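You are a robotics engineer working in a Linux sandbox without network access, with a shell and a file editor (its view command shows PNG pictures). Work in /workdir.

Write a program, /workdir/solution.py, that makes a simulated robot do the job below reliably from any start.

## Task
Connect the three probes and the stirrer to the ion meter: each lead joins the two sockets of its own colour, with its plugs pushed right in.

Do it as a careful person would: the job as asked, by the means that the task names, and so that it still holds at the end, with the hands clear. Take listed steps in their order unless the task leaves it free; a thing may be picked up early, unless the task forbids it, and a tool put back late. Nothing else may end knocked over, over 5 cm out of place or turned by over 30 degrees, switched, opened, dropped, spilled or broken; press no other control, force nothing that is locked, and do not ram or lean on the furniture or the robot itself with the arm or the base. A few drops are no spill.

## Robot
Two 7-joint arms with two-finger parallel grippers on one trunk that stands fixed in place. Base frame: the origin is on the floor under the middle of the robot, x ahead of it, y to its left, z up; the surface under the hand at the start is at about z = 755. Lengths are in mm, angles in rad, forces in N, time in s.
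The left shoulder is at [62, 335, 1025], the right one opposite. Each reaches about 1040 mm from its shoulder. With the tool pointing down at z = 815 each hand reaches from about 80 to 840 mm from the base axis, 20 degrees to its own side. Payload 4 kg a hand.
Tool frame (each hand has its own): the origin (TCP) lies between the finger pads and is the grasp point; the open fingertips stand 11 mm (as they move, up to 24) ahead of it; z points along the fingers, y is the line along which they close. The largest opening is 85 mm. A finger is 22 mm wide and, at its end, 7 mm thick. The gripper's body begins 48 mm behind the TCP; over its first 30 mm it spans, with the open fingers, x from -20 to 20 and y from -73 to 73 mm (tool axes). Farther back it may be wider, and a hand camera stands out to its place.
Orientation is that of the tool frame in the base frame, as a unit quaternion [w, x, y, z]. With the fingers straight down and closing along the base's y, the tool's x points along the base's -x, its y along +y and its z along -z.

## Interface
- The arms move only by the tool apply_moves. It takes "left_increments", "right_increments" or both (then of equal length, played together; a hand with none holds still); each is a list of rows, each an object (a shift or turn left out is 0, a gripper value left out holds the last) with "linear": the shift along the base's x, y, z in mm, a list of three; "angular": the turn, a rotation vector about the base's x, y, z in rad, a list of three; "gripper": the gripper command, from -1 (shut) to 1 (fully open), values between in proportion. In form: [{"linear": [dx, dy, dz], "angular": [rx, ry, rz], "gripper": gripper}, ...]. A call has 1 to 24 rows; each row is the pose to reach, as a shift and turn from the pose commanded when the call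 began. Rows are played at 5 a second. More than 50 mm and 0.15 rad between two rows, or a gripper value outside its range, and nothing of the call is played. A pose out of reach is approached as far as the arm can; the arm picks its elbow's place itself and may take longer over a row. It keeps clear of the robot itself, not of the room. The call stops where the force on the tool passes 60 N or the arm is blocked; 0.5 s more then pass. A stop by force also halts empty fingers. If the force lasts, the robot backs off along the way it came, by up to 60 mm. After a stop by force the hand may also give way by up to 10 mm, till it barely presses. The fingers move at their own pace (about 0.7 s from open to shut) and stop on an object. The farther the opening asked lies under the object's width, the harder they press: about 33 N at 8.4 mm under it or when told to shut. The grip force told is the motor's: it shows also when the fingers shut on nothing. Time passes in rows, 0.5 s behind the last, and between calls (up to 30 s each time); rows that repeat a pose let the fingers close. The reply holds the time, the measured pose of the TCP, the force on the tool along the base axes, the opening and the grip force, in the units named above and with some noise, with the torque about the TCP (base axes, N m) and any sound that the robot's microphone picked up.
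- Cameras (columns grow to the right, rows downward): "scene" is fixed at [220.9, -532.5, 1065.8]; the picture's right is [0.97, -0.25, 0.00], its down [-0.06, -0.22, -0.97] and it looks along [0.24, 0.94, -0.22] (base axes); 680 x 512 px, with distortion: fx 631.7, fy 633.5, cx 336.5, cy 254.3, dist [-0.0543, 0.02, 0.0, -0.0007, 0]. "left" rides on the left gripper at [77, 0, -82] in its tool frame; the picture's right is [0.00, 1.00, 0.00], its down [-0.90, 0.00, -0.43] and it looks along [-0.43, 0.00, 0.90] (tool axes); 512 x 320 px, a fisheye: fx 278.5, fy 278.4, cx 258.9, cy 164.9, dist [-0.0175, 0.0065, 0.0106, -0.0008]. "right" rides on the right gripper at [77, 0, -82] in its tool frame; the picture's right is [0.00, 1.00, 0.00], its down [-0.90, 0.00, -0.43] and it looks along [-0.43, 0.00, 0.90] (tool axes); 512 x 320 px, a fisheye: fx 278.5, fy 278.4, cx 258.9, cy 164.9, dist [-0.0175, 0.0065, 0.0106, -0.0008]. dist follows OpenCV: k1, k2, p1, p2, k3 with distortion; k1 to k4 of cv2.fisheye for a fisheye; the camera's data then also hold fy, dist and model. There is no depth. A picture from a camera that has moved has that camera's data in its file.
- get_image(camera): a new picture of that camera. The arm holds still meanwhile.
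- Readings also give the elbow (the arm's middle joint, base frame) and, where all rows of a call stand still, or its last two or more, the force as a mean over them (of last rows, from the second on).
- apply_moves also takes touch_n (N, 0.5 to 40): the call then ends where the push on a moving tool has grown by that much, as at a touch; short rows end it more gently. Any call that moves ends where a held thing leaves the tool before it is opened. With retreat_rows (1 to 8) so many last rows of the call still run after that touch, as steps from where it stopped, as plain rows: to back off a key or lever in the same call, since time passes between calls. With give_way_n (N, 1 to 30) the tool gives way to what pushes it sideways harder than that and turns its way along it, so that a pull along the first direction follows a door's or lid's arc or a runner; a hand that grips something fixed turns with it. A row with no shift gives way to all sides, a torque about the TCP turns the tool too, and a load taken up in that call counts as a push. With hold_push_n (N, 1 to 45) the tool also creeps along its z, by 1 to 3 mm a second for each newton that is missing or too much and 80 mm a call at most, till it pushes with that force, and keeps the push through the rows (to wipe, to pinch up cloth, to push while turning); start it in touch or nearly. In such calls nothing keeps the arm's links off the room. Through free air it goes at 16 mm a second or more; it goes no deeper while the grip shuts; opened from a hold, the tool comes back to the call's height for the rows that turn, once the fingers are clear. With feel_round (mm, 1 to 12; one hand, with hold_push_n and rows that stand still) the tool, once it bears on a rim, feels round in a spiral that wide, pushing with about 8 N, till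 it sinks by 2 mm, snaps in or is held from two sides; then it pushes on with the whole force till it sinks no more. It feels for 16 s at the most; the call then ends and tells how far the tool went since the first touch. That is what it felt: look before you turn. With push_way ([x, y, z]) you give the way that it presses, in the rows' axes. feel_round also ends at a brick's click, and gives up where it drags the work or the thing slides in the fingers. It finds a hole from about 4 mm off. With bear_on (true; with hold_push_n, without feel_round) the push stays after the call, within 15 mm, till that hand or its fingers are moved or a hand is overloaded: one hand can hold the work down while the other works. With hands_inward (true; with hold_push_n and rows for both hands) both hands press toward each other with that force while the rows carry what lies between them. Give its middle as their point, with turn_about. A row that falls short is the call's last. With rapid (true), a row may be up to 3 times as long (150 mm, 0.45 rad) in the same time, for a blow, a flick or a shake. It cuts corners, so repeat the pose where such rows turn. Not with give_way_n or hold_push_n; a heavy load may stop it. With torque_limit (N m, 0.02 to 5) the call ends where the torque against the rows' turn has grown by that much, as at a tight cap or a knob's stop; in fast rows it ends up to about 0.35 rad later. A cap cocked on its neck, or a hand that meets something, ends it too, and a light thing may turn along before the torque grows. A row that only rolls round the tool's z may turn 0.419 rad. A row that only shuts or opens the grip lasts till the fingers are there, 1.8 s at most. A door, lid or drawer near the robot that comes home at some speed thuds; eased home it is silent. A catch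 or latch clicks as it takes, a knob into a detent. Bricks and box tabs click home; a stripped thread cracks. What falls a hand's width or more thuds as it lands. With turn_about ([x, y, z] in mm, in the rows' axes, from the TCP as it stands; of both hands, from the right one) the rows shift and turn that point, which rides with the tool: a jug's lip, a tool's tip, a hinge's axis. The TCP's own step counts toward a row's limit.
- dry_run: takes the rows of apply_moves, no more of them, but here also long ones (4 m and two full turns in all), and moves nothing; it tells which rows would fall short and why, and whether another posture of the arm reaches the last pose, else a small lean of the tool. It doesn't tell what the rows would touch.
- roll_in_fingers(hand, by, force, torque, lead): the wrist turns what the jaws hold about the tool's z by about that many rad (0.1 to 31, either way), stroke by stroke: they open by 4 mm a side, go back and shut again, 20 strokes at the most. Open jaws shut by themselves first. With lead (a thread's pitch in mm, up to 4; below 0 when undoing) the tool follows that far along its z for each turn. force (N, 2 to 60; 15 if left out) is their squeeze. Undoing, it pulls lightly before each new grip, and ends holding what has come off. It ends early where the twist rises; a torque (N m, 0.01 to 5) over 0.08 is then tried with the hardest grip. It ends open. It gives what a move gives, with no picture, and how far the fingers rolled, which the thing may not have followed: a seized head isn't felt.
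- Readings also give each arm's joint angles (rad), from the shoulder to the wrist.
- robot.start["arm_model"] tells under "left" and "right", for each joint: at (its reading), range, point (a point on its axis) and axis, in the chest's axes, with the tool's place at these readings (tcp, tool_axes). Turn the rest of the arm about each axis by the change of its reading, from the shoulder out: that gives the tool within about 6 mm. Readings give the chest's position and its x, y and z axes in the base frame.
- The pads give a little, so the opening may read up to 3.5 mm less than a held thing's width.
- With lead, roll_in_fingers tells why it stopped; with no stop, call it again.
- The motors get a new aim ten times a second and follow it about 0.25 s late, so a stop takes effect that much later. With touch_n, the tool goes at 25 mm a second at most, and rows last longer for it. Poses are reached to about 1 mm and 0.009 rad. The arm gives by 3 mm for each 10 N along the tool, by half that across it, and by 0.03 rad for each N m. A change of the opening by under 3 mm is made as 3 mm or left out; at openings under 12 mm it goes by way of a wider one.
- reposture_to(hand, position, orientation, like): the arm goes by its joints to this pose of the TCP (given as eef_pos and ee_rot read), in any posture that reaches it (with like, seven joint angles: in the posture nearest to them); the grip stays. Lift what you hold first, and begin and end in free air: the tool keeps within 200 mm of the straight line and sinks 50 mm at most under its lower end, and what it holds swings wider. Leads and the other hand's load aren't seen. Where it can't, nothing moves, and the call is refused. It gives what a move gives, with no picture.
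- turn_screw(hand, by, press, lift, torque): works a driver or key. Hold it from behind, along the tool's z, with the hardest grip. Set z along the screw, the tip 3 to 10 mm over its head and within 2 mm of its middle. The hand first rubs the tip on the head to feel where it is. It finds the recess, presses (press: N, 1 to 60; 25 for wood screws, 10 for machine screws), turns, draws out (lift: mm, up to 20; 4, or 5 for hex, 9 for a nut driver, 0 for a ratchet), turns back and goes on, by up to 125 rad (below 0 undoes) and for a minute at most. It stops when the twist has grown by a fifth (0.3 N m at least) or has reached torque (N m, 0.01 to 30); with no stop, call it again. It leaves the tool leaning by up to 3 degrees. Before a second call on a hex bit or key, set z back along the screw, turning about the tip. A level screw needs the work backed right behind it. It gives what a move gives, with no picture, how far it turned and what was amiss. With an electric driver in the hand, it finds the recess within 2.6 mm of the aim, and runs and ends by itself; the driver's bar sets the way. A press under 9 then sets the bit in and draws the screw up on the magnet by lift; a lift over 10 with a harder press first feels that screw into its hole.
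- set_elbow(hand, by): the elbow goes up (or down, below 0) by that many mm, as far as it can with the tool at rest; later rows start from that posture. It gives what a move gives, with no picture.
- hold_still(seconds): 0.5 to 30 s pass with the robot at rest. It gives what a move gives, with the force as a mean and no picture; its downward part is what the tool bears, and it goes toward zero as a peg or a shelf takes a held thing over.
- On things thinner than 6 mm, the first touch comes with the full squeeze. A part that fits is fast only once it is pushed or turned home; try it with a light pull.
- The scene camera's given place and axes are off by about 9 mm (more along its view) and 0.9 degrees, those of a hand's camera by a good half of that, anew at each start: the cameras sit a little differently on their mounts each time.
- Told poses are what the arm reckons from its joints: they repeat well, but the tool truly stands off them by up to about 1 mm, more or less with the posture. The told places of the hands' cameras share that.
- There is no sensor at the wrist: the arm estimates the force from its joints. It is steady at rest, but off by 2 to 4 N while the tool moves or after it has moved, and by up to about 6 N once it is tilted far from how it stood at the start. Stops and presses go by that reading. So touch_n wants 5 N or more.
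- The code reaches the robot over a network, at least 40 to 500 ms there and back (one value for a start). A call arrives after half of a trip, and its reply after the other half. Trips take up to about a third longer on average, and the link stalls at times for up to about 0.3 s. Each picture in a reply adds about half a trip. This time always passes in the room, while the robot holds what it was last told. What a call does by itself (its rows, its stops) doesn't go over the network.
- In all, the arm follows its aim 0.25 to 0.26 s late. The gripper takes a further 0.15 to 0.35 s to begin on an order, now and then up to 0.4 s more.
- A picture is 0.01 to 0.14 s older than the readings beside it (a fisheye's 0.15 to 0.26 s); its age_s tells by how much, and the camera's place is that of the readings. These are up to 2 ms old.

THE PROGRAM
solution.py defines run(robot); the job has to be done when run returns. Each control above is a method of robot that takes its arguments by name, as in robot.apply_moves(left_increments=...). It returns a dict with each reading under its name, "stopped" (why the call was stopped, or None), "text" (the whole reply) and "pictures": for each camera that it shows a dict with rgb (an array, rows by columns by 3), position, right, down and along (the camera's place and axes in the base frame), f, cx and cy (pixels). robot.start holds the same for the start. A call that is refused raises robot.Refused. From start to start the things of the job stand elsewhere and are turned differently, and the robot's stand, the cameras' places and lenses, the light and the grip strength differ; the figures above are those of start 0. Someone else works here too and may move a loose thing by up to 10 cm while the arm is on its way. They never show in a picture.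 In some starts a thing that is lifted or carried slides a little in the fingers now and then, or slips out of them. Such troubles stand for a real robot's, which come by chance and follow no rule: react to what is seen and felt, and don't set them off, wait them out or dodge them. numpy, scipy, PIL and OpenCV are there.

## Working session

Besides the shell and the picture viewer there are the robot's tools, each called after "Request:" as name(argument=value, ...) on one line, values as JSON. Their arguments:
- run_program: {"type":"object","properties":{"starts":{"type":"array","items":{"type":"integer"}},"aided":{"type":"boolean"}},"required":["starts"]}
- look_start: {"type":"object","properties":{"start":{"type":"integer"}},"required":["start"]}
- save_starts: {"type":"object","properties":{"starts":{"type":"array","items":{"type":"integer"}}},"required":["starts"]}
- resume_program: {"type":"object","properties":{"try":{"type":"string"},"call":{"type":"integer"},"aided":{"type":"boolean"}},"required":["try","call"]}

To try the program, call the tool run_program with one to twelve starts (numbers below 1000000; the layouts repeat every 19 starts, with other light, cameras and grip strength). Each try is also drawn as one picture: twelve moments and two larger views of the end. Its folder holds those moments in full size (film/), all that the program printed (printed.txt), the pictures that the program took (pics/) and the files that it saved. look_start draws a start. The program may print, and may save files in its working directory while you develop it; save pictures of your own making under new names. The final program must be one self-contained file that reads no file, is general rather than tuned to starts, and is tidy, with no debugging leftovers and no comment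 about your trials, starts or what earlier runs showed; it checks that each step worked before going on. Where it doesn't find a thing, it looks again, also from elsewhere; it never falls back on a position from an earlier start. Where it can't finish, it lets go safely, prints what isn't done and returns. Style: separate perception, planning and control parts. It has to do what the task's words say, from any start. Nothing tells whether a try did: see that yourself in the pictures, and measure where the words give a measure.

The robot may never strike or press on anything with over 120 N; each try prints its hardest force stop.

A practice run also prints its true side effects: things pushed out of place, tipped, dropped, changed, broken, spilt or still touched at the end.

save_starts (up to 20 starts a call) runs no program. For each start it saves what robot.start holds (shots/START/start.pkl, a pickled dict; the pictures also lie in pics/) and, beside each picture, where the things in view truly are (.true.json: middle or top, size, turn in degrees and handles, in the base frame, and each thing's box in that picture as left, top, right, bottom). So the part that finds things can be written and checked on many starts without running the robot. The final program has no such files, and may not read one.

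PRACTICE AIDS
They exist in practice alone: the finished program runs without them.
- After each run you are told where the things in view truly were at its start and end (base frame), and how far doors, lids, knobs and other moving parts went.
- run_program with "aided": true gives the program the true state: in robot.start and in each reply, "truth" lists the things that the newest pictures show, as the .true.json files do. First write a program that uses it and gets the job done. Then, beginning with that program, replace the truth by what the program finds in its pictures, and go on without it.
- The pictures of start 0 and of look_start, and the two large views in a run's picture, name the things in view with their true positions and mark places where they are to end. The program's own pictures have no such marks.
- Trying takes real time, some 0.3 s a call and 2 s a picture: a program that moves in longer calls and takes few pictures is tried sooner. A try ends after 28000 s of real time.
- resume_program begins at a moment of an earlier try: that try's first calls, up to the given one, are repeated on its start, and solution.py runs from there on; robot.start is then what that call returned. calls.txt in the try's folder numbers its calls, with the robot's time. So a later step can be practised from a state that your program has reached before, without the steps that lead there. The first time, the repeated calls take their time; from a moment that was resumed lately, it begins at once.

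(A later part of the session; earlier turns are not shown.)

```bash
cd /workdir && cat src/4_task.py
```

```text
# ======================================================================
# The job
# ======================================================================

def tool_pose(place, yaw, tilt=0.0, toward=0.0):
    return np.array(place, float), attitude(rad(yaw), rad(tilt), rad(toward))


PARKED = {"left": tool_pose((265, 470, 1110), 90), "right": tool_pose((320, -200, 1090), 150)}
OVERVIEWS = {
    "left": [tool_pose((420, 330, 1080), 140, 25), tool_pose((480, 400, 1090), 140, 35, -10),
             tool_pose((460, 230, 1090), 130, 30), tool_pose((370, 380, 1080), 140, 5)],
    "right": [tool_pose((370, 0, 1070), 180, 22), tool_pose((380, 70, 1060), 180, 38),
              tool_pose((350, -100, 1080), 180, 35), tool_pose((340, 20, 1080), 180, 5)],
}

# Target in the instrument's frame, distance, and in degrees: bearing, slant, roll and depth.
CALIBRATION_VIEWS = {
    "probe stand": [((25, -20, 100), 270, 0, 42, 135, 20), ((0, -40, 34), 190, -10, 40, 155, 25),
                    ((55, 0, 165), 150, -20, 30, 165, 25), ((55, 0, 165), 200, 0, 12, 80, 5),
                    ((55, 0, 165), 160, 0, 10, 0, 12), ((55, 0, 165), 220, 0, 22, -50, 8),
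                    ((0, -40, 34), 170, 0, 20, 0, 3), ((25, -20, 100), 270, -20, 35, 110, 10)],
    "ion meter": [((0, 0, 34), 250, 5, 48, 175, 20), ((0, 0, 34), 230, 25, 42, 115, 5),
                  ((0, 0, 34), 230, -15, 42, 115, 5), ((0, 0, 34), 240, 15, 35, 55, 8),
                  ((0, 0, 34), 160, 0, 21, 0, 4), ((0, 0, 34), 220, 0, 25, -50, 8),
                  ((0, 0, 34), 230, -10, 40, 0, 0), ((0, 0, 34), 230, -25, 38, -90, 5)],
}
PROBE_VIEWS = [((55, 0, 165), 205, 0, 12, 90, 8), ((55, 0, 165), 220, -20, 20, 120, 8), ((55, 0, 165), 220, 0, 10, 0, 12)]
INSPECTION_VIEWS = {
    "probe stand": [((25, -20, 110), 320, -10, 40, 160, 20), ((25, -20, 110), 320, -35, 40, 150, 20),
                    ((25, -20, 110), 320, 15, 40, 135, 20), ((25, -20, 110), 330, -20, 35, 110, 10)],
    "ion meter": [((-15, 0, 34), 260, 0, 20, 175, 20), ((-15, 0, 34), 260, 25, 25, 115, 5),
                  ((-15, 0, 34), 280, 0, 12, 0, 8)],
}

# A way to get at a loose plug. Without a grasp, the plug is first to be drawn out by its cord.
Choice = namedtuple("Choice", "delay cost colour arm grasp bench", defaults=[None] * 3)


class Job:
    def __init__(self, robot):
        self.room, self.link = Room(), Link(robot)
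        self.left, self.right = Arm(self.link, "left", self.room), Arm(self.link, "right", self.room)
        self.left.other, self.right.other = self.right, self.left
        self.arm_for = {self.room.meter: self.right, self.room.stand: self.left}
        self.working, self.probes_at, self.pops, self.ghosts = None, None, 0, []
        self.tries, self.misses, self.laid = Counter(), Counter(), Counter()

    def inserter(self, instrument, colour):
        """The right hand serves the level sockets if it can, which leaves the left one room to brace."""
        arm = self.left if instrument.sockets[colour].upright else self.right
        return arm if insertion_attitudes(arm.kinematics, self.room, instrument, colour, Hold()) else arm.other

    def take_turn(self, arm):
        """Clears the bench of the other arm."""
        if self.working not in (None, arm):
            self.working.travel(PARKED[self.working.side])
        self.working = arm

    # ---- finding things

    def find(self, arm, wanted):
        """Looks from one place after another until the instruments are found."""
        self.take_turn(arm)
        missing = list(wanted)
        for view in arm.views_from(OVERVIEWS[arm.side], opening=0):
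            for instrument in list(missing):
                if instrument.sockets:
                    limits = (380, -250), (850, 600), rad(np.arange(-60, 61, 3))
                else:
                    limits = (380, -350), (800, 100), [0.0]
                place, match = search_instrument(instrument, [view], *limits)
                D(arm.side, instrument.name, place[:2], round(np.degrees(place[2])), round(match, 2))
                if match > 0.7:
                    instrument.pose = place
                    missing.remove(instrument)
            if not missing:
                return
        raise Setback(f"the {missing[0].name} is not to be seen")

    def views_of(self, instrument, plans):
        """Pictures of an instrument from those of the planned places that its arm can get to."""
        self.take_turn(self.arm_for[instrument])
        poses = (viewing_pose(instrument.to_room(target), distance, instrument.pose[2] + rad(toward), *rad(angles))
                 for target, distance, toward, *angles in plans)
        return self.arm_for[instrument].views_from(pose for pose in poses if self.room.clearance(pose) > 25)

    def calibrate(self, instrument):
        arm = self.arm_for[instrument]
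        mount = calibrate(list(islice(self.views_of(instrument, CALIBRATION_VIEWS[instrument.name]), 6)), instrument)
        if mount is None:
            self.find(arm, [instrument])
            raise Setback(f"the {arm.side} camera could not be checked on the {instrument.name}")
        arm.mount, arm.calibrated = mount, True
        D(arm.side, 'mount', mount[:3], np.degrees(mount[3:]), instrument.pose[:2], round(np.degrees(instrument.pose[2]), 1))

    def survey(self):
        """Finds what is not yet known: the instruments, and how the cameras sit on the hands."""
        room = self.room
        for arm, things in ((self.right, (room.meter, room.neighbour)), (self.left, (room.stand,))):
            if any(thing.pose is None for thing in things):
                self.find(arm, [thing for thing in things if thing.pose is None])
        room.front, room.left = room.neighbour.pose[0] - 222, room.neighbour.pose[1] + 755
        for instrument in (room.stand, room.meter):
            if not self.arm_for[instrument].calibrated:
                self.calibrate(instrument)

    def locate_probes(self):
        """Corrects the stand's pose by the probes' holes, as far as no cord hides them, unless that still holds."""
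        stand, shown = self.room.stand, False
        if self.probes_at is not None and np.linalg.norm(self.probes_at - stand.socket("green").place) < 6:
            return
        for view in self.views_of(stand, PROBE_VIEWS):
            if refine_instrument([view], stand, 14, 8.0) - {"red"}:
                self.probes_at = stand.socket("green").place
                return
            shown = shown or follow_instrument(stand, view)
        D('   no probe hole seen', shown)
        if not shown:
            self.find(self.left, [stand])

    def bench_maps(self, arm):
        """Maps of one part of the bench after another, from the arm's own side on."""
        self.take_turn(arm)
        x, y = max(self.room.neighbour.pose[0] - 130, 345), self.room.neighbour.pose[1]
        yaw, shifts = (-np.pi / 2, (50, 190, -60, 320)) if arm is self.right else (np.pi / 2, (560, 420, 640, 280))
        poses = [viewing_pose(np.array([x, y + shift, PLUG_REST_Z]), 310, yaw, 0, 0, rad(12)) for shift in shifts]
        return (BenchMap(view, self.room.instruments) for view in arm.views_from(poses, opening=70))

    def loose_plugs(self, colour, bench):
        """The plugs of a colour before the instruments, but for those that a close look has failed to find."""
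        front, back = self.room.front - 15, max(self.room.meter.pose[0], self.room.stand.pose[0]) + 50
        ghosts = [ghost.place for ghost in self.ghosts if ghost.colour == colour]
        return [plug for plug in bench.plugs(colour)
                if front < plug.place[0] < back and all(np.linalg.norm(plug.place - ghost) > 12 for ghost in ghosts)]

    def choices(self, instrument, colours, bench):
        """The ways to get at the loose plugs that a map allows. The stand is served in order, from right to left."""
        room = self.room
        for rank, colour in enumerate(colours):
            wait = 8 * self.tries[instrument, colour] + 60 * rank * (instrument is room.stand)
            by_cord = 24 + 5 * self.tries["fetch", colour]
            inserter, other_leads = self.inserter(instrument, colour), bench.leads_but(colour)
            yield Choice(wait, by_cord, colour)
            for plug in self.loose_plugs(colour, bench):
                far_end = 30 * ramp(plug.place[1] - room.meter.pose[1], 130, 230) * (instrument is room.meter)
                delay = wait - urgency(instrument, plug) * (instrument is room.meter and not far_end)
                yield Choice(delay, by_cord, colour)
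                for arm in (inserter, inserter.other):
                    grasp, cost = choose_grasp(arm.kinematics, room, plug_grasps(plug), other_leads)
                    cost += far_end + 4 * (arm is not inserter) + 7 * self.misses[arm, instrument, colour]
                    D('  ', colour, arm.side, plug.place[:2], round(np.degrees(plug.yaw)), 'cost %.1f %+.1f' % (cost, delay)) if cost > 8 and arm is inserter and delay < 50 and far_end < 30 else None
                    if grasp is not None:
                        yield Choice(delay, cost, colour, arm, grasp, bench)

    def next_plug(self, instrument, colours):
        """Looks over the bench until an easy plug shows. Gives the best choice, and all the maps."""
        found, maps = [], []
        for bench in self.bench_maps(self.arm_for[instrument]):
            maps.append(bench)
            found += self.choices(instrument, colours, bench)
            found.sort(key=lambda choice: choice.delay + choice.cost)
            if found[0].grasp is not None and found[0].cost < 14:
                break
        if not found:
            raise Setback(f"the bench before the {instrument.name} cannot be seen")
        return found[0], maps

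    # ---- handling a lead

    def close_look(self, arm, grasp, onward):
        """Brings the open hand over a grasp, and maps the bench from there."""
        self.take_turn(arm)
        hover = shifted(grasp.pose, UP * 70 - heading(grasp.yaw) * 15)
        if not arm.kinematics.can_take(hover) or self.room.clearance(hover, 46) < 5:
            hover = shifted(grasp.pose, UP * 50)
        arm.travel(hover, onward=[grasp.pose, *onward])
        return BenchMap(arm.look(opening=46), self.room.instruments)

    def fetch(self, instrument, colour, maps):
        """Draws a plug that is hidden or cannot be taken into the open by its cord."""
        room, arms = self.room, (self.arm_for[instrument], self.arm_for[instrument].other)
        points, other_leads = np.vstack([m.lead(colour) for m in maps]), np.vstack([m.leads_but(colour) for m in maps])
        points = points[points[:, 0] > room.front - 90]
        if len(points) < 200:
            raise Setback(f"the {colour} lead is not to be seen")
        cord = Cord(colour, points, room.anchor(colour))
        spared = (60 if cord.hidden < 40 else 25) + 35 * (self.tries["fetch", colour] % 4)
        self.tries["fetch", colour] += 1
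        plans = [(*choose_grasp(arm.kinematics, room, cord_grasps(room, cord, spared), other_leads), arm) for arm in arms]
        for grasp, _, arm in sorted(plans, key=lambda plan: plan[1] + 3 * (plan[2] is not self.working)):
            way = grasp and drag_poses(arm.kinematics, room, grasp, cord, other_leads)
            if way:
                break
        else:
            raise Setback(f"there is no room to draw on the {colour} cord")
        D('fetch', arm.side, colour, 'end', cord.end[:2], 'len %.0f+%.0f' % (cord.along.max(), cord.hidden), 'pinch', grasp.plug.place[:2], round(np.degrees(grasp.yaw)), 'cost %.1f' % _, 'to', way[1][0])
        points = self.close_look(arm, grasp, way[1:]).lead(colour)
        points = points[np.linalg.norm(points - grasp.plug.place, axis=1) < 22]
        if len(points) < 60:
            raise Setback(f"the {colour} cord is no longer where it was")
        near = Cord(colour, points)
        aside = (near.piece(near.nearest(grasp.plug.place))[0] - grasp.plug.place) @ grasp.pose[1][:, 1]
        pose = shifted(grasp.pose, grasp.pose[1][:, 1] * aside)
        arm.go(shifted(pose, UP * 40), opening=grasp.opening, touch_n=14)
        height = arm.touch_down(pose)
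        arm.play([shifted(arm.pose, UP * 0.5)])
        arm.grip(0)
        D('   aside %.1f height %.1f' % (aside, height), 'opening', arm.reading('opening'))
        try:
            for pose in way:
                arm.play(straight_path(arm.pose, pose, 20.0), touch_n=8)
            D('   drawn to', arm.place, 'F', arm.force, 'opening', arm.reading('opening'))
        finally:
            arm.let_go()

    def pick(self, arm, grasp, onward):
        """Takes a plug from the bench after a close look. Gives how it is held."""
        colour, bench = grasp.plug.colour, self.close_look(arm, grasp, onward)
        plugs = [plug for plug in bench.plugs(colour) if np.linalg.norm(plug.place - grasp.plug.place) < 20]
        if not plugs:
            self.ghosts.append(grasp.plug)
            raise Setback(f"the {colour} plug is no longer where it was")
        grasp, cost = choose_grasp(arm.kinematics, self.room, plug_grasps(plugs[0]), bench.leads_but(colour))
        if cost > 30:
            raise Setback(f"there is no room to take the {colour} plug")
        D('pick', arm.side, colour, plugs[0].place[:2], round(np.degrees(plugs[0].yaw)), 'tilt/skew', np.degrees([grasp.tilt, grasp.skew]), grasp.offset, 'cost %.1f' % cost, 'HIGH' if grasp.rise else '', T(colour, plugs[0].place))
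        arm.go(shifted(grasp.pose, UP * 40), opening=grasp.opening)
        height = arm.touch_down(grasp.pose, beyond=0.0 if grasp.rise else 7.0)
        if height < -1 or not grasp.rise:
            arm.play([shifted(arm.pose, UP * 0.5)])
        opening = arm.grip(0)
        D('   height %.1f' % height, 'opening', opening, 'grip', arm.reading('gripper_force'))
        if opening < 9:
            raise Setback(f"the fingers missed the {colour} plug")
        hold = grasp.hold
        hold.face = hold.face - hold.top * 0.3
        hold.square = hold.square and abs(height) < 2.5 and opening < 13.5
        return hold

    def check_hold(self, arm, view, colour, hold):
        """Corrects the hold by what the camera shows."""
        place, axes = arm.pose_in(view)
        if not arm.holds_plug:
            raise Setback(f"the {colour} plug has left the fingers")
        slid = measure_barrel(view, colour, place + axes @ hold.face, axes @ hold.axis)
        if slid is None:
            hold.square = False
            raise Setback(f"the {colour} plug lies askew in the fingers")
        hold.face = hold.face + hold.axis * slid
        aside = barrel_shift(view, colour, place + axes @ hold.face, axes @ hold.axis)
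        if aside is not None:
            hold.face[1] = np.clip(hold.face[1] + aside @ axes[:, 1], -1.5, 1.5)
        if abs(slid) > 1.5: D('   held: back %.1f side %.1f opening' % ((hold.face - FINGER_CORNER) @ hold.axis, hold.face[1]), arm.reading('opening'), TH(colour, arm, hold))

    def lay_down(self, arm, taker, plug, hold, other_leads):
        """Puts a held plug where it is easy to take again; else back where it lay, or near its other end."""
        room, anchor = self.room, self.room.anchor(plug.colour)
        least_shift = 30 * self.laid[plug.colour, anchor is None]
        self.laid[plug.colour, anchor is None] += 1
        near = room.meter.to_room((-110, 130, GRIP_HEIGHT))
        for spot in (plug, Plug(plug.colour, near, np.pi / 2)):
            pose = free_place(arm.kinematics, taker.kinematics, room, hold, spot, other_leads, min(least_shift, 90))
            try:
                pose = pose or hold.lying(plug.face, plug.yaw)
                D('lay down at', pose[0], round(np.degrees(bearing(pose[1][:, 0]))))
                arm.travel(shifted(pose, UP * 45), anchor=anchor)
                arm.touch_down(pose)
                arm.grip(30)
                arm.go(shifted(arm.pose, UP * 70))
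                return
            except Setback as setback:
                print(setback)
                if not arm.holds_plug:
                    return
        arm.let_go()

    def sight(self, arm, instrument, colour, hold, onward):
        """Makes sure from above, with the plug in the hand, that the instrument is still in its place."""
        for _ in range(3):
            pose, was = lookout_pose(arm.kinematics, instrument, hold), instrument.pose
            if pose is None:
                return
            arm.travel(pose, onward=onward, anchor=self.room.anchor(colour))
            view = arm.look()
            self.check_hold(arm, view, colour, hold)
            if len(refine_instrument([view], instrument, 14, 8.0)) < 2 and not follow_instrument(instrument, view):
                break
            if np.linalg.norm(instrument.pose[:2] - was[:2]) > 2: D('   sight moved', instrument.pose[:2] - was[:2], round(np.degrees(instrument.pose[2] - was[2]), 1))
            if np.linalg.norm(instrument.pose[:2] - was[:2]) < 25:
                return
        raise Setback(f"the {instrument.name} is not where it was")

    def stage(self, arm, instrument, colour, hold):
        """Brings the held plug before its socket. Gives the tool's axes there and the place to brace."""
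        axes, brace = plan_insertion(arm, self.room, instrument, colour, hold)
        if axes is None:
            raise Setback(f"the {colour} socket of the {instrument.name} is out of reach")
        stages = staging_poses(arm.kinematics, instrument.socket(colour), hold, axes)
        arm.travel(stages[0], onward=stages[-1:], anchor=self.room.anchor(colour))
        return axes, brace

    @contextmanager
    def braced(self, helper, instrument, pose):
        """Has a hand hold the instrument down, if it can get to a place for that."""
        if pose is None or not helper.finds_way(shifted(pose, UP * 40), onward=[pose]):
            if helper is self.left or pose is not None: D('   NO BRACE', pose is None)
            yield
            return
        helper.play([helper.pose] * 3, opening=0)
        idle = helper.force
        try:
            if abs(helper.touch_down(pose)) > 7:
                raise Setback(f"the top of the {instrument.name} is not where it was")
            if not helper.bear_down(unit(-UP - 0.3 * heading(instrument.pose[2])), idle):
                raise Setback(f"the {helper.side} hand cannot hold the {instrument.name}")
            D('   brace', instrument.to_own(helper.place + helper.axes @ FINGER_CORNER), 'F', helper.force - idle, 'gap %.0f' % gap_between(helper.body, helper.other.body))
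            yield
        finally:
            if (helper.force - idle)[2] < 18: D('   unbrace F', helper.force - idle)
            helper.relax(idle)
            helper.go(shifted(pose, UP * 40))
            helper.travel(PARKED[helper.side])

    def aim(self, arm, instrument, colour, hold):
        """Looks at the held plug and at its socket together."""
        socket, view = instrument.socket(colour), arm.look()
        self.check_hold(arm, view, colour, hold)
        if not hold.fit:
            raise Setback(f"the {colour} plug has slid in the fingers")
        seen = colour in refine_instrument([view], instrument, 6, *((1.0, 3.0) if socket.upright else (2.0, 0.6)))
        if np.linalg.norm(instrument.socket(colour).place - socket.place) > 1.2: D('   aim', seen, 'moved', instrument.socket(colour).place - socket.place)
        if not (seen or socket.upright and shows_probe(view, socket, colour)):
            raise Setback(f"the {colour} socket of the {instrument.name} is not where it was")

    def insert(self, arm, instrument, colour, hold, axes):
        """Puts the held plug in its socket and lets go of it."""
        insertion = Insertion(arm, instrument.socket(colour), hold, axes)
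        insertion.colour = colour  # D(
        if not insertion.run():
            raise Setback(f"the {colour} plug does not go into the {instrument.name}")
        pushed_back = insertion.socket.inward * max(insertion.depth - PIN_LENGTH - 1, 0)
        instrument.pose = instrument.pose + np.r_[pushed_back[:2], 0]
        instrument.plugged.add(colour)
        arm.grip(28)
        arm.go(shifted(arm.pose, -axes[:, 2] * 60))

    def plug_in(self, arm, instrument, colour, hold, onward):
        """Carries a held plug to its socket and puts it in, trying again for as long as it sits well in the hand."""
        for _ in range(3):
            try:
                if not instrument.sockets[colour].upright:
                    self.sight(arm, instrument, colour, hold, onward)
                axes, brace = self.stage(arm, instrument, colour, hold)
                with self.braced(arm.other, instrument, brace):
                    self.aim(arm, instrument, colour, hold)
                    self.insert(arm, instrument, colour, hold, axes)
                return
            except Setback as setback:
                if colour in instrument.plugged or not (arm.holds_plug and hold.fit):
                    raise
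                print(setback)
        raise Setback(f"the {colour} plug is to be taken anew")

    def transfer(self, instrument, arm, grasp, bench):
        """Takes a plug and puts it in its socket, or where that will be easier."""
        colour, inserter = grasp.plug.colour, self.inserter(instrument, grasp.plug.colour)

        def seated(hold):
            if arm is not inserter or not hold.fit:
                return []
            attitudes = insertion_attitudes(arm.kinematics, self.room, instrument, colour, hold)
            return [hold.before(instrument.socket(colour), axes, 0) for _, axes in attitudes[:1]]

        self.misses[arm, instrument, colour] += 1
        if instrument.sockets[colour].upright and arm is inserter:
            self.locate_probes()
        hold = self.pick(arm, grasp, seated(grasp.hold))
        try:
            arm.go(shifted(arm.pose, UP * 55), step=15)
            if not arm.holds_plug:
                raise Setback(f"the {colour} plug has left the fingers")
            if hold.square:
                self.check_hold(arm, arm.look(), colour, hold)
            if seated(hold):
                self.misses[arm, instrument, colour] -= 1
                self.plug_in(arm, instrument, colour, hold, seated(hold))
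            else:
                self.misses[arm, instrument, colour] -= 0.7 * (arm is inserter)
                self.tries[instrument, colour] -= 0.8
        finally:
            if arm.holds_plug:
                self.lay_down(arm, inserter, grasp.plug, hold, bench.leads_but(colour))

    def connect(self, instrument, colours):
        """Takes the next step toward filling the instrument's sockets of these colours."""
        choice, maps = self.next_plug(instrument, colours)
        self.tries[instrument, choice.colour] += 1
        if choice.grasp is not None:
            self.transfer(instrument, choice.arm, choice.grasp, choice.bench)
        else:
            for arm in (self.left, self.right):
                self.misses[arm, instrument, choice.colour] /= 2
            self.fetch(instrument, choice.colour, maps)
            self.tries[instrument, choice.colour] -= 0.7

    # ---- the whole job

    def inspect(self):
        """After a plug was heard to pop out, looks which one it is and strikes it from the record."""
        pops, shown = self.link.count("pop"), {}
        for instrument in (self.room.stand, self.room.meter):
            views = list(self.views_of(instrument, INSPECTION_VIEWS[instrument.name])) if instrument.plugged else []
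            for colour in instrument.plugged if views else ():
                shown[instrument, colour] = max(shows_plug(view, instrument.socket(colour), colour) for view in views)
        D('inspect', [(i.name, c, round(v, 2)) for (i, c), v in shown.items()])
        for instrument, colour in sorted(shown, key=shown.get)[:pops - self.pops]:
            if shown[instrument, colour] < 0.7:
                print(f"the {colour} plug has come out of the {instrument.name}")
                instrument.plugged.discard(colour)
        self.pops = pops

    def open_sockets(self):
        room = self.room
        for instrument, order in ((room.meter, COLOURS), (room.stand, COLOURS[::-1])):
            colours = [colour for colour in order if colour not in instrument.plugged]
            if colours:
                yield instrument, colours

    def recover(self, setbacks):
        """Frees the working hand; after every third setback, also looks for the instruments anew."""
        arm, self.probes_at = self.working, None
        try:
            if arm.reading("opening") < 26:
                arm.grip(28)
            if arm.place[2] < BENCH_Z + 90:
                arm.go(shifted(arm.pose, UP * 60), touch_n=15)
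            if setbacks % 3 == 0:
                for instrument, arm in self.arm_for.items():
                    self.find(arm, [instrument])
        except Setback as setback:
            print(setback)

    def withdraw(self):
        """Takes both hands away from the work."""
        for arm in (self.left, self.right):
            try:
                if not arm.finds_way(PARKED[arm.side]):
                    arm.go(shifted(arm.pose, UP * max(PARKED[arm.side][0][2] - arm.place[2], 0)), touch_n=15)
            except Setback as setback:
                print(setback)

    def run(self):
        setbacks = 0
        for _ in range(40):
            try:
                self.survey()
                if self.link.count("pop") > self.pops:
                    self.inspect()
                if not any(self.open_sockets()):
                    break
                self.connect(*next(self.open_sockets()))
            except Setback as setback:
                print(setback)
                if setback.__context__: D('  after:', setback.__context__)
                setbacks += 1
                self.recover(setbacks)
                if setbacks >= 8: break  # D(
        self.withdraw()
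        for instrument, colours in self.open_sockets():
            print(f"Not done: no plug in the {instrument.name}'s socket of colour {', '.join(colours)}.")
        D('DONE', self.room.meter.plugged, self.room.stand.plugged, self.link.sounds)


def run(robot):
    Job(robot).run()
```

```bash
cd /workdir && cat src/1_perception.py
```

```text
# ======================================================================
# Perception
# ======================================================================

HUES = {"red": (5, 22), "yellow": (46, 20), "green": (130, 34), "teal": (185, 22), "blue": (218, 22)}


class View:
    """One fisheye picture, with the correction of its camera's mount."""

    def __init__(self, picture, mount):
        u, _, vt = np.linalg.svd([picture["right"], picture["down"], picture["along"]])
        self.told_axes = u @ vt
        self.told_place = np.array(picture["position"], float)
        self.focal = np.array([picture["f"], picture["fy"]])
        self.centre = np.array([picture["cx"], picture["cy"]])
        self.dist = np.array(picture["dist"], float)
        self.rgb = np.asarray(picture["rgb"], np.float32) / 255.0
        self.hsv = cv2.cvtColor(cv2.GaussianBlur(self.rgb, (0, 0), 0.7), cv2.COLOR_RGB2HSV)
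        self.layers = {}
        self.set_mount(mount)

    def set_mount(self, mount):
        self.place = self.told_place + self.told_axes.T @ mount[:3]
        self.axes = turn(mount[3:]).T @ self.told_axes

    def project(self, points):
        q = (np.asarray(points, float) - self.place) @ self.axes.T
        r = np.hypot(q[..., 0], q[..., 1]) + 1e-9
        angle = np.minimum(np.arctan2(r, q[..., 2]), 1.5)
        bent = angle * np.polyval(np.r_[self.dist[::-1], 1.0], angle**2)
        return q[..., :2] * (bent / r)[..., None] * self.focal + self.centre

    def layer(self, name):
        """How well each pixel shows that colour, from 0 to 1."""
        if name not in self.layers:
            hue, saturation, value = cv2.split(self.hsv)
            if name == "value":
                layer = value
            elif name == "white":
                layer = ramp(value, 0.22, 0.38) * ramp(-saturation, -0.45, -0.3)
            else:
                layer = ramp(self.chroma(name), 0.07, 0.15) * ramp(saturation, 0.2, 0.35)
            self.layers[name] = layer.astype(np.float32)
        return self.layers[name]

    def chroma(self, colour):
        """How much of that hue each pixel holds; gloss and blur leave this in proportion."""
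        hue, saturation, value = cv2.split(self.hsv)
        middle, spread = HUES[colour]
        off = np.abs((hue - middle + 180) % 360 - 180)
        return ramp(spread - off, -4, 4) * ramp(saturation, 0.1, 0.18) * saturation * value

    def cover(self, instruments):
        """A picture that is 0 where the instruments stand, and 1 elsewhere."""
        clear = np.ones(self.rgb.shape[:2], np.float32)
        shares = np.linspace(0, 1, 12)[:, None, None, None]
        for corners in (corners for instrument in instruments for corners in instrument.corners(margin=3.0)):
            points = (corners[:, None] * shares + corners[None] * (1 - shares)).reshape(-1, 3)
            points = points[(points - self.place) @ self.axes[2] > 0.35 * np.linalg.norm(points - self.place, axis=1)]
            if len(points) > 2:
                cv2.fillConvexPoly(clear, cv2.convexHull(self.project(points).astype(np.int32)), 0.0)
        return clear

    def sample(self, image, points, outside=0.0):
        """What an image holds at a two-dimensional array of points in the room."""
        pixels = self.project(points).astype(np.float32)
        return cv2.remap(image, pixels[..., 0], pixels[..., 1], cv2.INTER_LINEAR, borderValue=outside)


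class Socket:
    def __init__(self, place, inward, radius):
        self.place = np.array(place, float)
        self.inward = np.array(inward, float)
        self.radius = radius
        self.upright = self.inward[2] < -0.5


class Instrument:
    """A rigid thing with sockets. Its own x runs from its front inward, z up from the bench."""

    def __init__(self, name, sockets, marks, boxes, keys=(), bare_spots=()):
        self.name, self.sockets, self.marks, self.boxes = name, sockets, marks, boxes
        self.keys, self.bare_spots = keys, bare_spots
        self.pose = None
        self.plugged = set()

    def to_room(self, points, pose=None):
        x, y, yaw = self.pose if pose is None else pose
        return np.asarray(points, float) @ turn(UP * yaw).T + [x, y, BENCH_Z]

    def to_own(self, points):
        x, y, yaw = self.pose
        return (np.asarray(points, float) - [x, y, BENCH_Z]) @ turn(UP * yaw)

    def all_boxes(self, stub):
        """Its own boxes, and one of that length for each plug in it."""
        boxes = list(self.boxes)
        for colour in self.plugged:
            socket = self.sockets[colour]
            ends = socket.place, socket.place - socket.inward * stub
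            across = BARREL_RADIUS * (1 - np.abs(socket.inward))
            boxes.append((np.min(ends, axis=0) - across, np.max(ends, axis=0) + across))
        return boxes

    def corners(self, margin):
        return [self.to_room([(x, y, z) for x in (low[0] - margin, high[0] + margin)
                              for y in (low[1] - margin, high[1] + margin) for z in (low[2], high[2])])
                for low, high in self.all_boxes(stub=BARREL_LENGTH)]

    def socket(self, colour):
        own = self.sockets[colour]
        return Socket(self.to_room(own.place), turn(UP * self.pose[2]) @ own.inward, own.radius)


def ion_meter():
    sockets = {c: Socket((0, 69 - 46 * i, 34), (1, 0, 0), 13.0) for i, c in enumerate(COLOURS)}
    marks = [(c, s.place + (0, side, 0)) for c, s in sockets.items() for side in (-8, 8)]
    body = [("white", (0, y, 34)) for y in (-92, -46, 0, 46, 92)]
    body += [("white", (8, y, 79)) for y in (-90, -30, 30, 90)]
    keys = [np.array([27.5, y, 79.0]) for y in (69, 23, -23, -69)]
    bare_spots = [(160, y, 79) for y in (69, 46, 23, 0, -23, -46, -69)]
    return Instrument("ion meter", sockets, (marks, body), [((0, -105, 0), (172, 105, 79))], keys, bare_spots)


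def probe_stand():
    sockets = {c: Socket((55, 40 - 40 * i, 165), (0, 0, -1), 8.8) for i, c in enumerate(COLOURS[:3])}
    marks = [(c, s.place - (0, 0, down)) for c, s in sockets.items() for down in (8, 24)]
    sockets["red"] = Socket((0, -40, 34), (1, 0, 0), 13.0)
    marks += [("red", (0, y, 34)) for y in (-48, -32)]
    body = [("teal", (0, y, 34)) for y in (-64, -16, 66)]
    body += [("teal", (14, y, 65)) for y in (-64, -20, 20, 64)]
    boxes = [((0, -75, 0), (162, 75, 65)), ((43, -56, 65), (67, 56, 165)), ((67, -12, 65), (152, 12, 130)),
             ((134, -6, 130), (146, 6, 162))]
    bare_spots = [(105, 0, 130), (125, 50, 65), (125, -50, 65)]
    return Instrument("probe stand", sockets, (marks, body), boxes, bare_spots=bare_spots)


def chromatograph():
    """The tall neighbour of the meter, known by the red switch near its front left corner."""
    switch = [("red", (-3, -25, z)) for z in (48, 54, 60)]
    front = [("white", (0, y, z)) for y, z in ((-7, 54), (-45, 54), (-25, 85), (-25, 24), (-70, 40), (-120, 40))]
    boxes = [((-4, -420, 0), (480, 0, 700)), ((-44, -200, 215), (0, -30, 265))]
    return Instrument("chromatograph", {}, (switch, front), boxes)


def level_grid(low, high, z, step):
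    """Points on a level plane: rows run along x, columns along y."""
    x, y = np.meshgrid(np.arange(low[0], high[0], step), np.arange(low[1], high[1], step), indexing="ij")
    return np.dstack([x, y, np.full(x.shape, float(z))])


def search_instrument(instrument, views, low, high, yaws, step=3.0):
    """The pose within the limits at which the marks match best, and how well (0 to 1)."""
    pad = int(150 / step)
    low, high = np.asarray(low, float), np.asarray(high, float)
    maps = {}
    for name, z in {(name, place[2]) for group in instrument.marks for name, place in group}:
        grid = level_grid(low - pad * step, high + pad * step, BENCH_Z + z, step)
        seen = np.max([view.sample(view.layer(name), grid) for view in views], axis=0)
        maps[name, z] = cv2.GaussianBlur(seen, (0, 0), 2.5 / step)
    rows, columns = np.array(grid.shape[:2]) - 2 * pad
    best_match, best_pose = -1.0, None
    for yaw in yaws:
        match = 1.0
        for group in instrument.marks:
            total = np.zeros((rows, columns), np.float32)
            for name, place in group:
                i, j = pad + np.rint((turn(UP * yaw) @ place)[:2] / step).astype(int)
                total += maps[name, place[2]][i:i + rows, j:j + columns]
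            match = match * total / len(group)
        cell = np.unravel_index(np.argmax(match), match.shape)
        if match[cell] > best_match:
            best_match, best_pose = float(match[cell]), np.r_[low + np.array(cell) * step, yaw]
    return best_pose, best_match


def follow_instrument(instrument, view):
    """Whether the view shows the instrument. If it stands elsewhere now, its pose is renewed."""
    place, yaw = instrument.pose[:2], instrument.pose[2]
    _, staying = search_instrument(instrument, [view], place - 6, place + 7, [yaw])
    if staying < 0.6:
        pose, match = search_instrument(instrument, [view], place - 135, place + 136, yaw + rad(np.arange(-45, 46, 3)))
        if match > max(0.65, 1.6 * staying):
            instrument.pose = pose
            return True
    return staying > 0.45


def socket_plane(socket, reach, step):
    """A square of points round a socket in the plane of its rim."""
    across = unit(np.cross(socket.inward, [0.0, 1.0, 0.0]))
    offsets = np.arange(-reach, reach + step / 2, step)
    return socket.place + offsets[:, None, None] * across + offsets[None, :, None] * np.cross(socket.inward, across)


def ring_kernel(inner, outer, step):
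    offsets = np.arange(-12, 12 + step / 2, step)
    radius = np.hypot(*np.meshgrid(offsets, offsets))
    kernel = ((radius >= inner) & (radius <= outer)).astype(np.float32)
    return kernel / kernel.sum()


def find_hole(view, socket, colour, reach):
    """The pixel of an empty socket's hole within reach of where it is expected, or None."""
    sight = socket.place - view.place
    if unit(sight) @ socket.inward < 0.2 or unit(sight) @ socket.inward / np.linalg.norm(sight) < 1 / 650:
        return None
    step = 0.4
    plane = socket_plane(socket, reach + 12, step)
    value, coloured = view.sample(view.layer("value"), plane), view.sample(view.layer(colour), plane)
    ring = ring_kernel(5.2, socket.radius - 2.0, step)
    around = cv2.filter2D(value, -1, ring)
    darkness = 1 - cv2.filter2D(value, -1, ring_kernel(0, 1.8, step)) / (around + 0.02)
    ringed = cv2.filter2D(coloured, -1, ring)
    match = (darkness * ramp(ringed, 0.7, 0.95))[30:-30, 30:-30]
    if match.max() < 0.22:
        return None
    cell = np.array(np.unravel_index(np.argmax(match), match.shape)) + 30
    level = 0.88 * around[tuple(cell)]
    cells = np.moveaxis(np.indices(value.shape), 0, -1)
    for _ in range(3):
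        weights = np.maximum(level - value, 0) * ramp(-np.linalg.norm(cells - cell, axis=2) * step, -5.2, -4.2)
        cell = np.tensordot(weights, cells, 2) / weights.sum()
    return view.project(plane[0, 0] + cell[0] * (plane[1, 0] - plane[0, 0]) + cell[1] * (plane[0, 1] - plane[0, 0]))


def shows_probe(view, socket, colour):
    """Whether a view from the side has a probe's coloured cap where it is expected."""
    return view.sample(view.layer(colour), socket.place + np.outer([6, 12, 18], socket.inward)[None]).mean() > 0.6


def shows_plug(view, socket, colour):
    """How well a view shows a plug that is right in: its barrel before the socket, and its black sleeve behind that."""
    across = unit(np.cross(socket.place - view.place, socket.inward))
    lines = socket.place + np.arange(-4, 5)[:, None, None] * across - np.arange(16, 35)[:, None] * socket.inward
    coloured = view.sample(view.layer(colour), lines)
    return float(coloured[:, :8].mean(axis=1).max() - coloured[:, -4:].mean())


def find_key(view, instrument, place):
    """The pixel of the middle of one of the meter's keys, or None unless it shows whole."""
    middle = place
    for _ in range(4):
        patch = level_grid(middle[:2] - (14, 22), middle[:2] + (14.5, 22.5), place[2], 1.0)
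        teal = cv2.morphologyEx(view.sample(view.layer("teal"), instrument.to_room(patch)), cv2.MORPH_CLOSE, disc(4))
        if teal.sum() < 300:
            return None
        middle = np.tensordot(teal, patch, 2) / teal.sum()
    return view.project(instrument.to_room(middle)) if 620 < teal.sum() < 880 else None


class Sighting:
    """A named place on an instrument, the pixel at which a view shows it, and how sure that is in mm."""

    def __init__(self, view, name, place, pixel, spread):
        self.view, self.name, self.place, self.pixel, self.spread = view, name, place, pixel, spread

    def miss(self, instrument, pose, lift):
        """How far the line of sight passes the place on an instrument in that pose, in spreads."""
        place = instrument.to_room(self.place, pose) + UP * lift
        angles = (self.view.project(place) - self.pixel) / self.view.focal
        return angles * np.linalg.norm(place - self.view.place) / self.spread


def sightings(views, instrument, reach):
    """The empty sockets and the keys that the views show."""
    found = []
    for view in views:
        for colour, socket in instrument.sockets.items():
            if colour not in instrument.plugged:
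                pixel = find_hole(view, instrument.socket(colour), colour, reach)
                found.append(Sighting(view, colour, socket.place, pixel, 0.3))
        for number, place in enumerate(instrument.keys if reach < 20 else ()):
            found.append(Sighting(view, number, place, find_key(view, instrument, place), 1.2))
    return [sighting for sighting in found if sighting.pixel is not None]


def misses(seen, instrument, pose, lift):
    return np.concatenate([sighting.miss(instrument, pose, lift) for sighting in seen])


def calibrate(views, instrument):
    """Fits the camera's mount and the instrument's pose to the views. Gives the mount, or None."""
    unknowns = np.r_[np.zeros(7), instrument.pose]

    def errors(x):
        for view in views:
            view.set_mount(x[:6])
        return np.r_[misses(seen, instrument, x[7:], x[6]), x[:3] / 5, x[3:6] / 0.007, x[6] / 0.7]

    for reach in (35, 12):
        seen = sightings(views, instrument, reach)
        if len({id(sighting.view) for sighting in seen}) < 4:
            return None
        unknowns = least_squares(errors, unknowns, loss="soft_l1", x_scale="jac").x
        worst = np.percentile(np.abs(errors(unknowns)), 80)
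        instrument.pose = unknowns[7:]
    return unknowns[:6] if worst < 3 else None


def refine_instrument(views, instrument, reach, trust, height_trust=0.6):
    """Corrects the pose by the holes and keys in the views. Gives the names of those that were seen.

    Trust is how far off the pose is expected to be.
    """
    seen = sightings(views, instrument, reach)
    if not seen:
        return set()
    spread = np.array([trust, trust, trust / 120])

    def errors(x):
        return np.r_[misses(seen, instrument, x[:3], x[3]), (x[:3] - instrument.pose) / spread, x[3] / height_trust]

    fit = least_squares(errors, np.r_[instrument.pose, 0.0], x_scale="jac")
    if np.abs(fit.fun[:-4]).max() > 7:
        return set()
    instrument.pose = fit.x[:3]
    return {sighting.name for sighting in seen}


class Plug:
    """A plug on the bench: the middle of its barrel and the bearing of its pin."""

    def __init__(self, colour, place, yaw):
        self.colour, self.place, self.yaw = colour, place, yaw

    @property
    def face(self):
        return self.place + heading(self.yaw) * BARREL_LENGTH / 2


class BenchMap:
    """The leads as one view shows them, laid out on the bench in cells of a millimetre."""

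    def __init__(self, view, instruments):
        reach = 1.3 * (view.place[2] - PLUG_REST_Z)
        self.view, self.low = view, np.floor(view.place[:2] - reach)
        grid = level_grid(self.low, self.low + 2 * reach, PLUG_REST_Z, 1.0)
        steep = np.linalg.norm(grid[..., :2] - view.place[:2], axis=2) < reach
        clear = view.cover(instruments)
        chroma = view.sample(np.dstack([view.chroma(c) * clear for c in COLOURS]), grid) * steep[..., None]
        glossy = view.sample(view.layer("value"), grid) > 0.8
        self.solid, self.vivid = {}, {}
        for colour, layer in zip(COLOURS, cv2.split(chroma)):
            peak = cv2.dilate(layer, disc(9))
            washed_out = glossy & (cv2.morphologyEx(layer, cv2.MORPH_CLOSE, disc(6)) > 0.18 * peak) & (peak > 0.25)
            self.solid[colour] = ((layer > 0.42 * peak) & (peak > 0.13) | washed_out).astype(np.uint8)
            self.vivid[colour] = layer > max(0.17, 0.45 * np.percentile(view.chroma(colour), 99.95))

    def plugs(self, colour):
        solid = cv2.morphologyEx(self.solid[colour], cv2.MORPH_CLOSE, disc(2))
        count, labels = cv2.connectedComponents(cv2.morphologyEx(solid, cv2.MORPH_OPEN, disc(4)))
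        found = [self.plug_from(colour, np.argwhere(labels == k)) for k in range(1, count)]
        return [plug for plug in found if plug is not None]

    def plug_from(self, colour, cells):
        """The plug whose barrel covers these cells, or None if they have another shape or are a mere reflection."""
        place = np.r_[self.low + cells.mean(axis=0), PLUG_REST_Z]
        stretch = BARREL_RADIUS * (place - self.view.place)[:2] / (self.view.place[2] - PLUG_REST_Z)
        variances, directions = np.linalg.eigh(np.cov(cells.T) - np.outer(stretch, stretch) / 3.5)
        width, length = np.sqrt(12 * np.maximum(variances, 0))
        if not (9 < width < 19 and 20 < length < 34 and self.vivid[colour][tuple(cells.T)].any()):
            return None
        axis = np.r_[directions[:, 1], 0.0]
        along, across = np.meshgrid(np.arange(-44.0, 45), np.arange(-9.0, 10), indexing="ij")
        strip = place + along[..., None] * axis + across[..., None] * np.cross(UP, axis)
        cord = self.view.sample(self.view.layer(colour), strip).max(axis=1)
        light = self.view.sample(self.view.layer("value"), strip)[:, 7:12].mean(axis=1)
        ahead, behind = light[61:66].mean(), light[23:28].mean()
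        lean = (ahead - behind) / (ahead + behind + 0.05) + 0.5 * (cord[:14].mean() - cord[-14:].mean())
        if abs(lean) < 0.2:
            return None
        return Plug(colour, place, bearing(axis * np.sign(lean)))

    def lead(self, colour):
        """Points on top of a lead, one for each square millimetre that it covers."""
        cells = np.argwhere(self.solid[colour])
        barrels = cv2.morphologyEx(self.solid[colour], cv2.MORPH_OPEN, disc(4))[tuple(cells.T)]
        points = [np.c_[cells + self.low, BENCH_Z + np.where(barrels, 2 * GRIP_HEIGHT, CORD_THICKNESS)]]
        pin_and_sleeve = np.array([(end * x, y, 3) for end in (1, -1) for x in range(14, 23) for y in range(-2, 3)])
        return np.vstack(points + [plug.place + pin_and_sleeve @ turn(UP * plug.yaw).T for plug in self.plugs(colour)])

    def leads_but(self, colour):
        return np.vstack([self.lead(other) for other in COLOURS if other != colour])


class Cord:
    """The longest stretch of a lead among some points, measured from its anchor or else from its left end."""

    def __init__(self, colour, points, anchor=None):
        self.colour, self.anchor = colour, anchor
        points, counts = np.unique(np.rint(points[:, :2] / 3) * 3, axis=0, return_counts=True)
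        links = cdist(points, points)
        links[links > 30] = 0
        _, parts = connected_components(links)
        gaps = points[:, 1].max() - points[:, 1] if anchor is None else np.linalg.norm(points - anchor[:2], axis=1)
        gaps[parts != np.argmax(np.bincount(parts))] = np.inf
        along = dijkstra(links, indices=np.argmin(gaps)) + gaps.min()
        shown = np.isfinite(along)
        self.points, self.along = np.c_[points[shown], np.full(shown.sum(), PLUG_REST_Z)], along[shown]
        self.seen_twice = counts[shown] > 11
        self.end = self.points[np.argmax(self.along)]
        self.hidden = 0.0 if anchor is None else float(np.clip(CORD_LENGTH - self.along.max(), 0, 150))

    def nearest(self, place):
        return np.argmin(np.linalg.norm(self.points - place, axis=1))

    def piece(self, index):
        """The middle and the bearing of the cord round one of its points, and how well the views agree there."""
        near = np.linalg.norm(self.points - self.points[index], axis=1) < 11
        middle = self.points[near].mean(axis=0)
        return middle, bearing(np.linalg.svd(self.points[near] - middle)[2][0]), self.seen_twice[near].mean()


def disc(radius):
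    return cv2.getStructuringElement(cv2.MORPH_ELLIPSE, (2 * radius + 1, 2 * radius + 1))


def measure_barrel(view, colour, face, axis):
    """How far a barrel's face lies beyond the given place along its axis; or None if it is not there.

    Only the plug's own middle line counts, so the colour of what is behind it does not matter.
    """
    step = 0.25
    along, side = np.arange(-56, 26, step), np.arange(-1.5, 1.6, step)
    across = unit(np.cross(face - view.place, axis))
    strip = face + np.cross(across, axis) * 5.0 + along[:, None, None] * axis + side[:, None] * across
    chroma, value = (view.sample(layer, strip).mean(axis=1) for layer in (view.chroma(colour), view.layer("value")))
    coloured = ramp(chroma / (value + 0.08), 0.1, 0.3)
    sleeve, barrel, pin = (np.ones(int(length / step)) for length in (7, BARREL_LENGTH + 1.5, 6))
    match = np.correlate(coloured, np.r_[-sleeve, barrel, -pin]) / len(barrel)
    best = np.flatnonzero(match > match.max() - 0.006)
    return along[len(sleeve) + len(barrel)] + best.mean() * step if match.max() > 0.6 else None


def barrel_shift(view, colour, face, axis):
    """How far aside of the given line the front of a barrel shows, or None if its outline is unclear."""
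    step = 0.25
    across = unit(np.cross(face - view.place, axis))
    along, side = np.arange(-4.5, -1.2, step), np.arange(-10, 10 + step / 2, step)
    band = np.median(view.sample(view.chroma(colour), face + along[:, None, None] * axis + side[:, None] * across), axis=0)
    covered = np.clip(band / (np.median(band[np.abs(side) < 6]) + 1e-3) * 4 - 0.6, 0, 1)
    return covered @ side / covered.sum() * across if 11 < covered.sum() * step < 17.5 else None
```

```bash
cd /workdir && ls; ls dev; cat dev/debug.py; cat dev/calls.py; cat dev/ed.py; cat dev/odd.sh dev/dbg.sh; ls -d runs/* 2>/dev/null | tail -20
```

```text
build.sh
dev
pics
runs
shots
solution.py
src
start0
v
a1.py
a2.py
a3.py
bak020
bak021
base.py
cal0.pkl
calls.py
cam.py
dbg.sh
debug.py
e1.py
e2.py
e3.py
e4.py
e5.py
e6.py
e7.py
e8.py
ed.py
feel.py
kin.py
lay.py
load.py
mkset.py
mont.py
odd.sh
off.py
pl.py
rl.py
show.py
solution_019.py
solution_020.py
solution_021.py
solution_022.py
solution_023.py
t1.py
t10.py
t11.py
t12.py
t13.py
t14.py
t15.py
t16.py
t17.py
t18.py
t19.py
t2.py
t20.py
t21.py
t22.py
t23.py
t24.py
t25.py
t26.py
t27.py
t28.py
t29.py
t3.py
t30.py
t31.py
t32.py
t33.py
t34.py
t35.py
t36.py
t37.py
t38.py
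t4.py
t5.py
t6.py
t7.py
t8.py
t9.py

# ---- development wrapper (not part of the final program)
import pickle as _pickle, traceback as _tb
np.set_printoptions(precision=1, suppress=True, linewidth=170)
class _Proxy:
    def __init__(s, r):
        s._r = r; s.start = r.start; s.Refused = r.Refused; s.log = [('start', {}, s._strip(r.start))]; s.n = 0
    def _strip(s, rep):
        rep = dict(rep); rep['pictures'] = {k: {a: b for a, b in v.items() if a != 'rgb'} for k, v in (rep.get('pictures') or {}).items()}
        return rep
    def __getattr__(s, name):
        f = getattr(s._r, name)
        def call(**kw):
            s.n += 1
            try: rep = f(**kw)
            except s._r.Refused as e:
                print('#', s.n, name, 'REFUSED', e); s.log.append((name, kw, {'refused': str(e)})); raise
            s.log.append((name, kw, s._strip(rep)))
            ex = [l for l in rep['text'].split('\n') if not l.startswith(('left_', 'right_', 'chest', 'time', 'left joints', 'right joints', 'taken', 'stops so far'))]
            if name not in ('get_image', 'dry_run') and (ex or rep['stopped']) and (_VERBOSE or not (('touch_n' in kw and kw['touch_n'] < 6) or 'hold_push_n' in kw or ex == ['heard: snap'])): print('#', s.n, ' | '.join(ex)[:200])
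            return rep
        return call
_run = run
import builtins as _b
_F = open('debug.txt', 'w')
def print(*a): _b.print(*a, file=_F, flush=True)
_VERBOSE = False
_P = None
def D(*a): print('[%d]' % _P.n, *a)
def _truth():
    for name, kw, rep in _P.log[::-1]:
        if 'truth' in rep: return rep['truth']
    return []
def T(colour, place, socket=None):
    c = [t for t in _truth() if t['name'] == colour + ' lead plug']
    if not c: return ''
    t = min(c, key=lambda t: np.linalg.norm(t['centre'] - place))
    if socket is not None: return f"T depth {(t['centre'] - place) @ socket.inward + 23:.1f} {t['centre'] - place} tilt {t.get('tilt')}"
    return f"T {t['centre']} {t['yaw']} {t.get('tilt')}"
def TH(colour, arm, hold):
    c = [t for t in _truth() if t['name'] == colour + ' lead plug']
    if not c: return ''
    p = arm.place + arm.axes @ (hold.face - 14 * hold.axis); t = min(c, key=lambda t: np.linalg.norm(t['centre'] - p))
    e = arm.axes.T @ (t['centre'] - p)
    return f"T(ax,side,top) {np.array([e @ hold.axis, e[1], e @ hold.top])} tilt {t.get('tilt')}"
def run(robot):
    global _P
    _P = _Proxy(robot)
    try: _run(_P)
    except Exception: print(_tb.format_exc())
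    finally: _pickle.dump(_P.log, open('log.pkl', 'wb'))
import sys,pickle,numpy as np
np.set_printoptions(precision=1,suppress=True,linewidth=200)
run,side=sys.argv[1],sys.argv[2]
log=pickle.load(open(f'runs/{run}/log.pkl','rb'))
for i in range(int(sys.argv[3]),int(sys.argv[4])):
    n,kw,r=log[i]
    rows=kw.get(side+'_increments')
    ex=[l[:230] for l in r.get('text','').split('\n') if not l.startswith(('left_','right_','chest','time','left joints','right joints','taken','stops so'))]
    print(i,n[:5],round(r.get('time',0),1),np.array(rows[-1]['linear']) if rows else '',{k:(np.round(v,2).tolist() if isinstance(v,(list,float)) else v) for k,v in kw.items() if 'incr' not in k and k not in('position','orientation','like','hand','camera')},r.get(side+'_eef_pos'),r.get(side+'_contact_force'),r.get(side+'_opening'),*ex)
def edit(p,pairs):
    s=open(p).read()
    for a,b in pairs:
        if isinstance(a,tuple):
            assert s.count(a[0])==1,(p,s.count(a[0]),a[0]); i=s.index(a[0]); j=s.index(a[1],i+1) if a[1] else len(s); s=s[:i]+b+s[j:]
        else:
            assert s.count(a)==1,(p,s.count(a),a); s=s.replace(a,b)
    open(p,'w').write(s)
#!/bin/bash
# odd.sh run starts... : only the unusual lines
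r=$1; shift
W=${W:-170} dev/dbg.sh $r "$@" | grep -v -E "brace \[|feel 0 0 [0-9.]+@[-0-9]+ .*[3-9]\.[0-9]@[0-9]+ tip|feel 0 0 .*1[01]\.[0-9]@[0-9]+ tip|SNAP 1 0|DONE|\] pick [a-z]+ [a-z]+ \[[-0-9. ]+\] -?[0-9]+ +T|pick .* cost [0-4]\.[0-9] T|height -?[01]\.[0-9] opening 1[12]|held: back 2[5-8]|risky way .* risk ([0-9]|1[0-9]|2[0-5]) |REFUSED|sight moved \[-?[0-4]\."
#!/bin/bash
# dbg.sh run starts... : compact debug text
r=$1; shift
for s in "$@"; do echo "=== $s"; grep -v -E "right ion meter|right chromatograph|left probe stand|MOVED|probe .* moved| mount " runs/${r}_start$s/debug.txt | sed -E 's/  +/ /g; s/\[ /[/g; s/ \]/]/g; s/T\(ax,side,top\)/T/; s/tilt\/skew \[25\. 0\.\] 0.0 cost 0.0 //; s/; the commanded pose.*//' | cut -c1-${W:-260}; done
runs/021_start858
runs/021_start935
runs/022_start100
runs/022_start1014
runs/022_start1111
runs/022_start1207
runs/022_start1304
runs/022_start1402
runs/022_start1517
runs/022_start1613
runs/022_start1704
runs/022_start1810
runs/022_start412
runs/022_start858
runs/023_start100
runs/023_start1304
runs/023_start1613
runs/023_start1898
runs/023_start2012
runs/023_start2107
```

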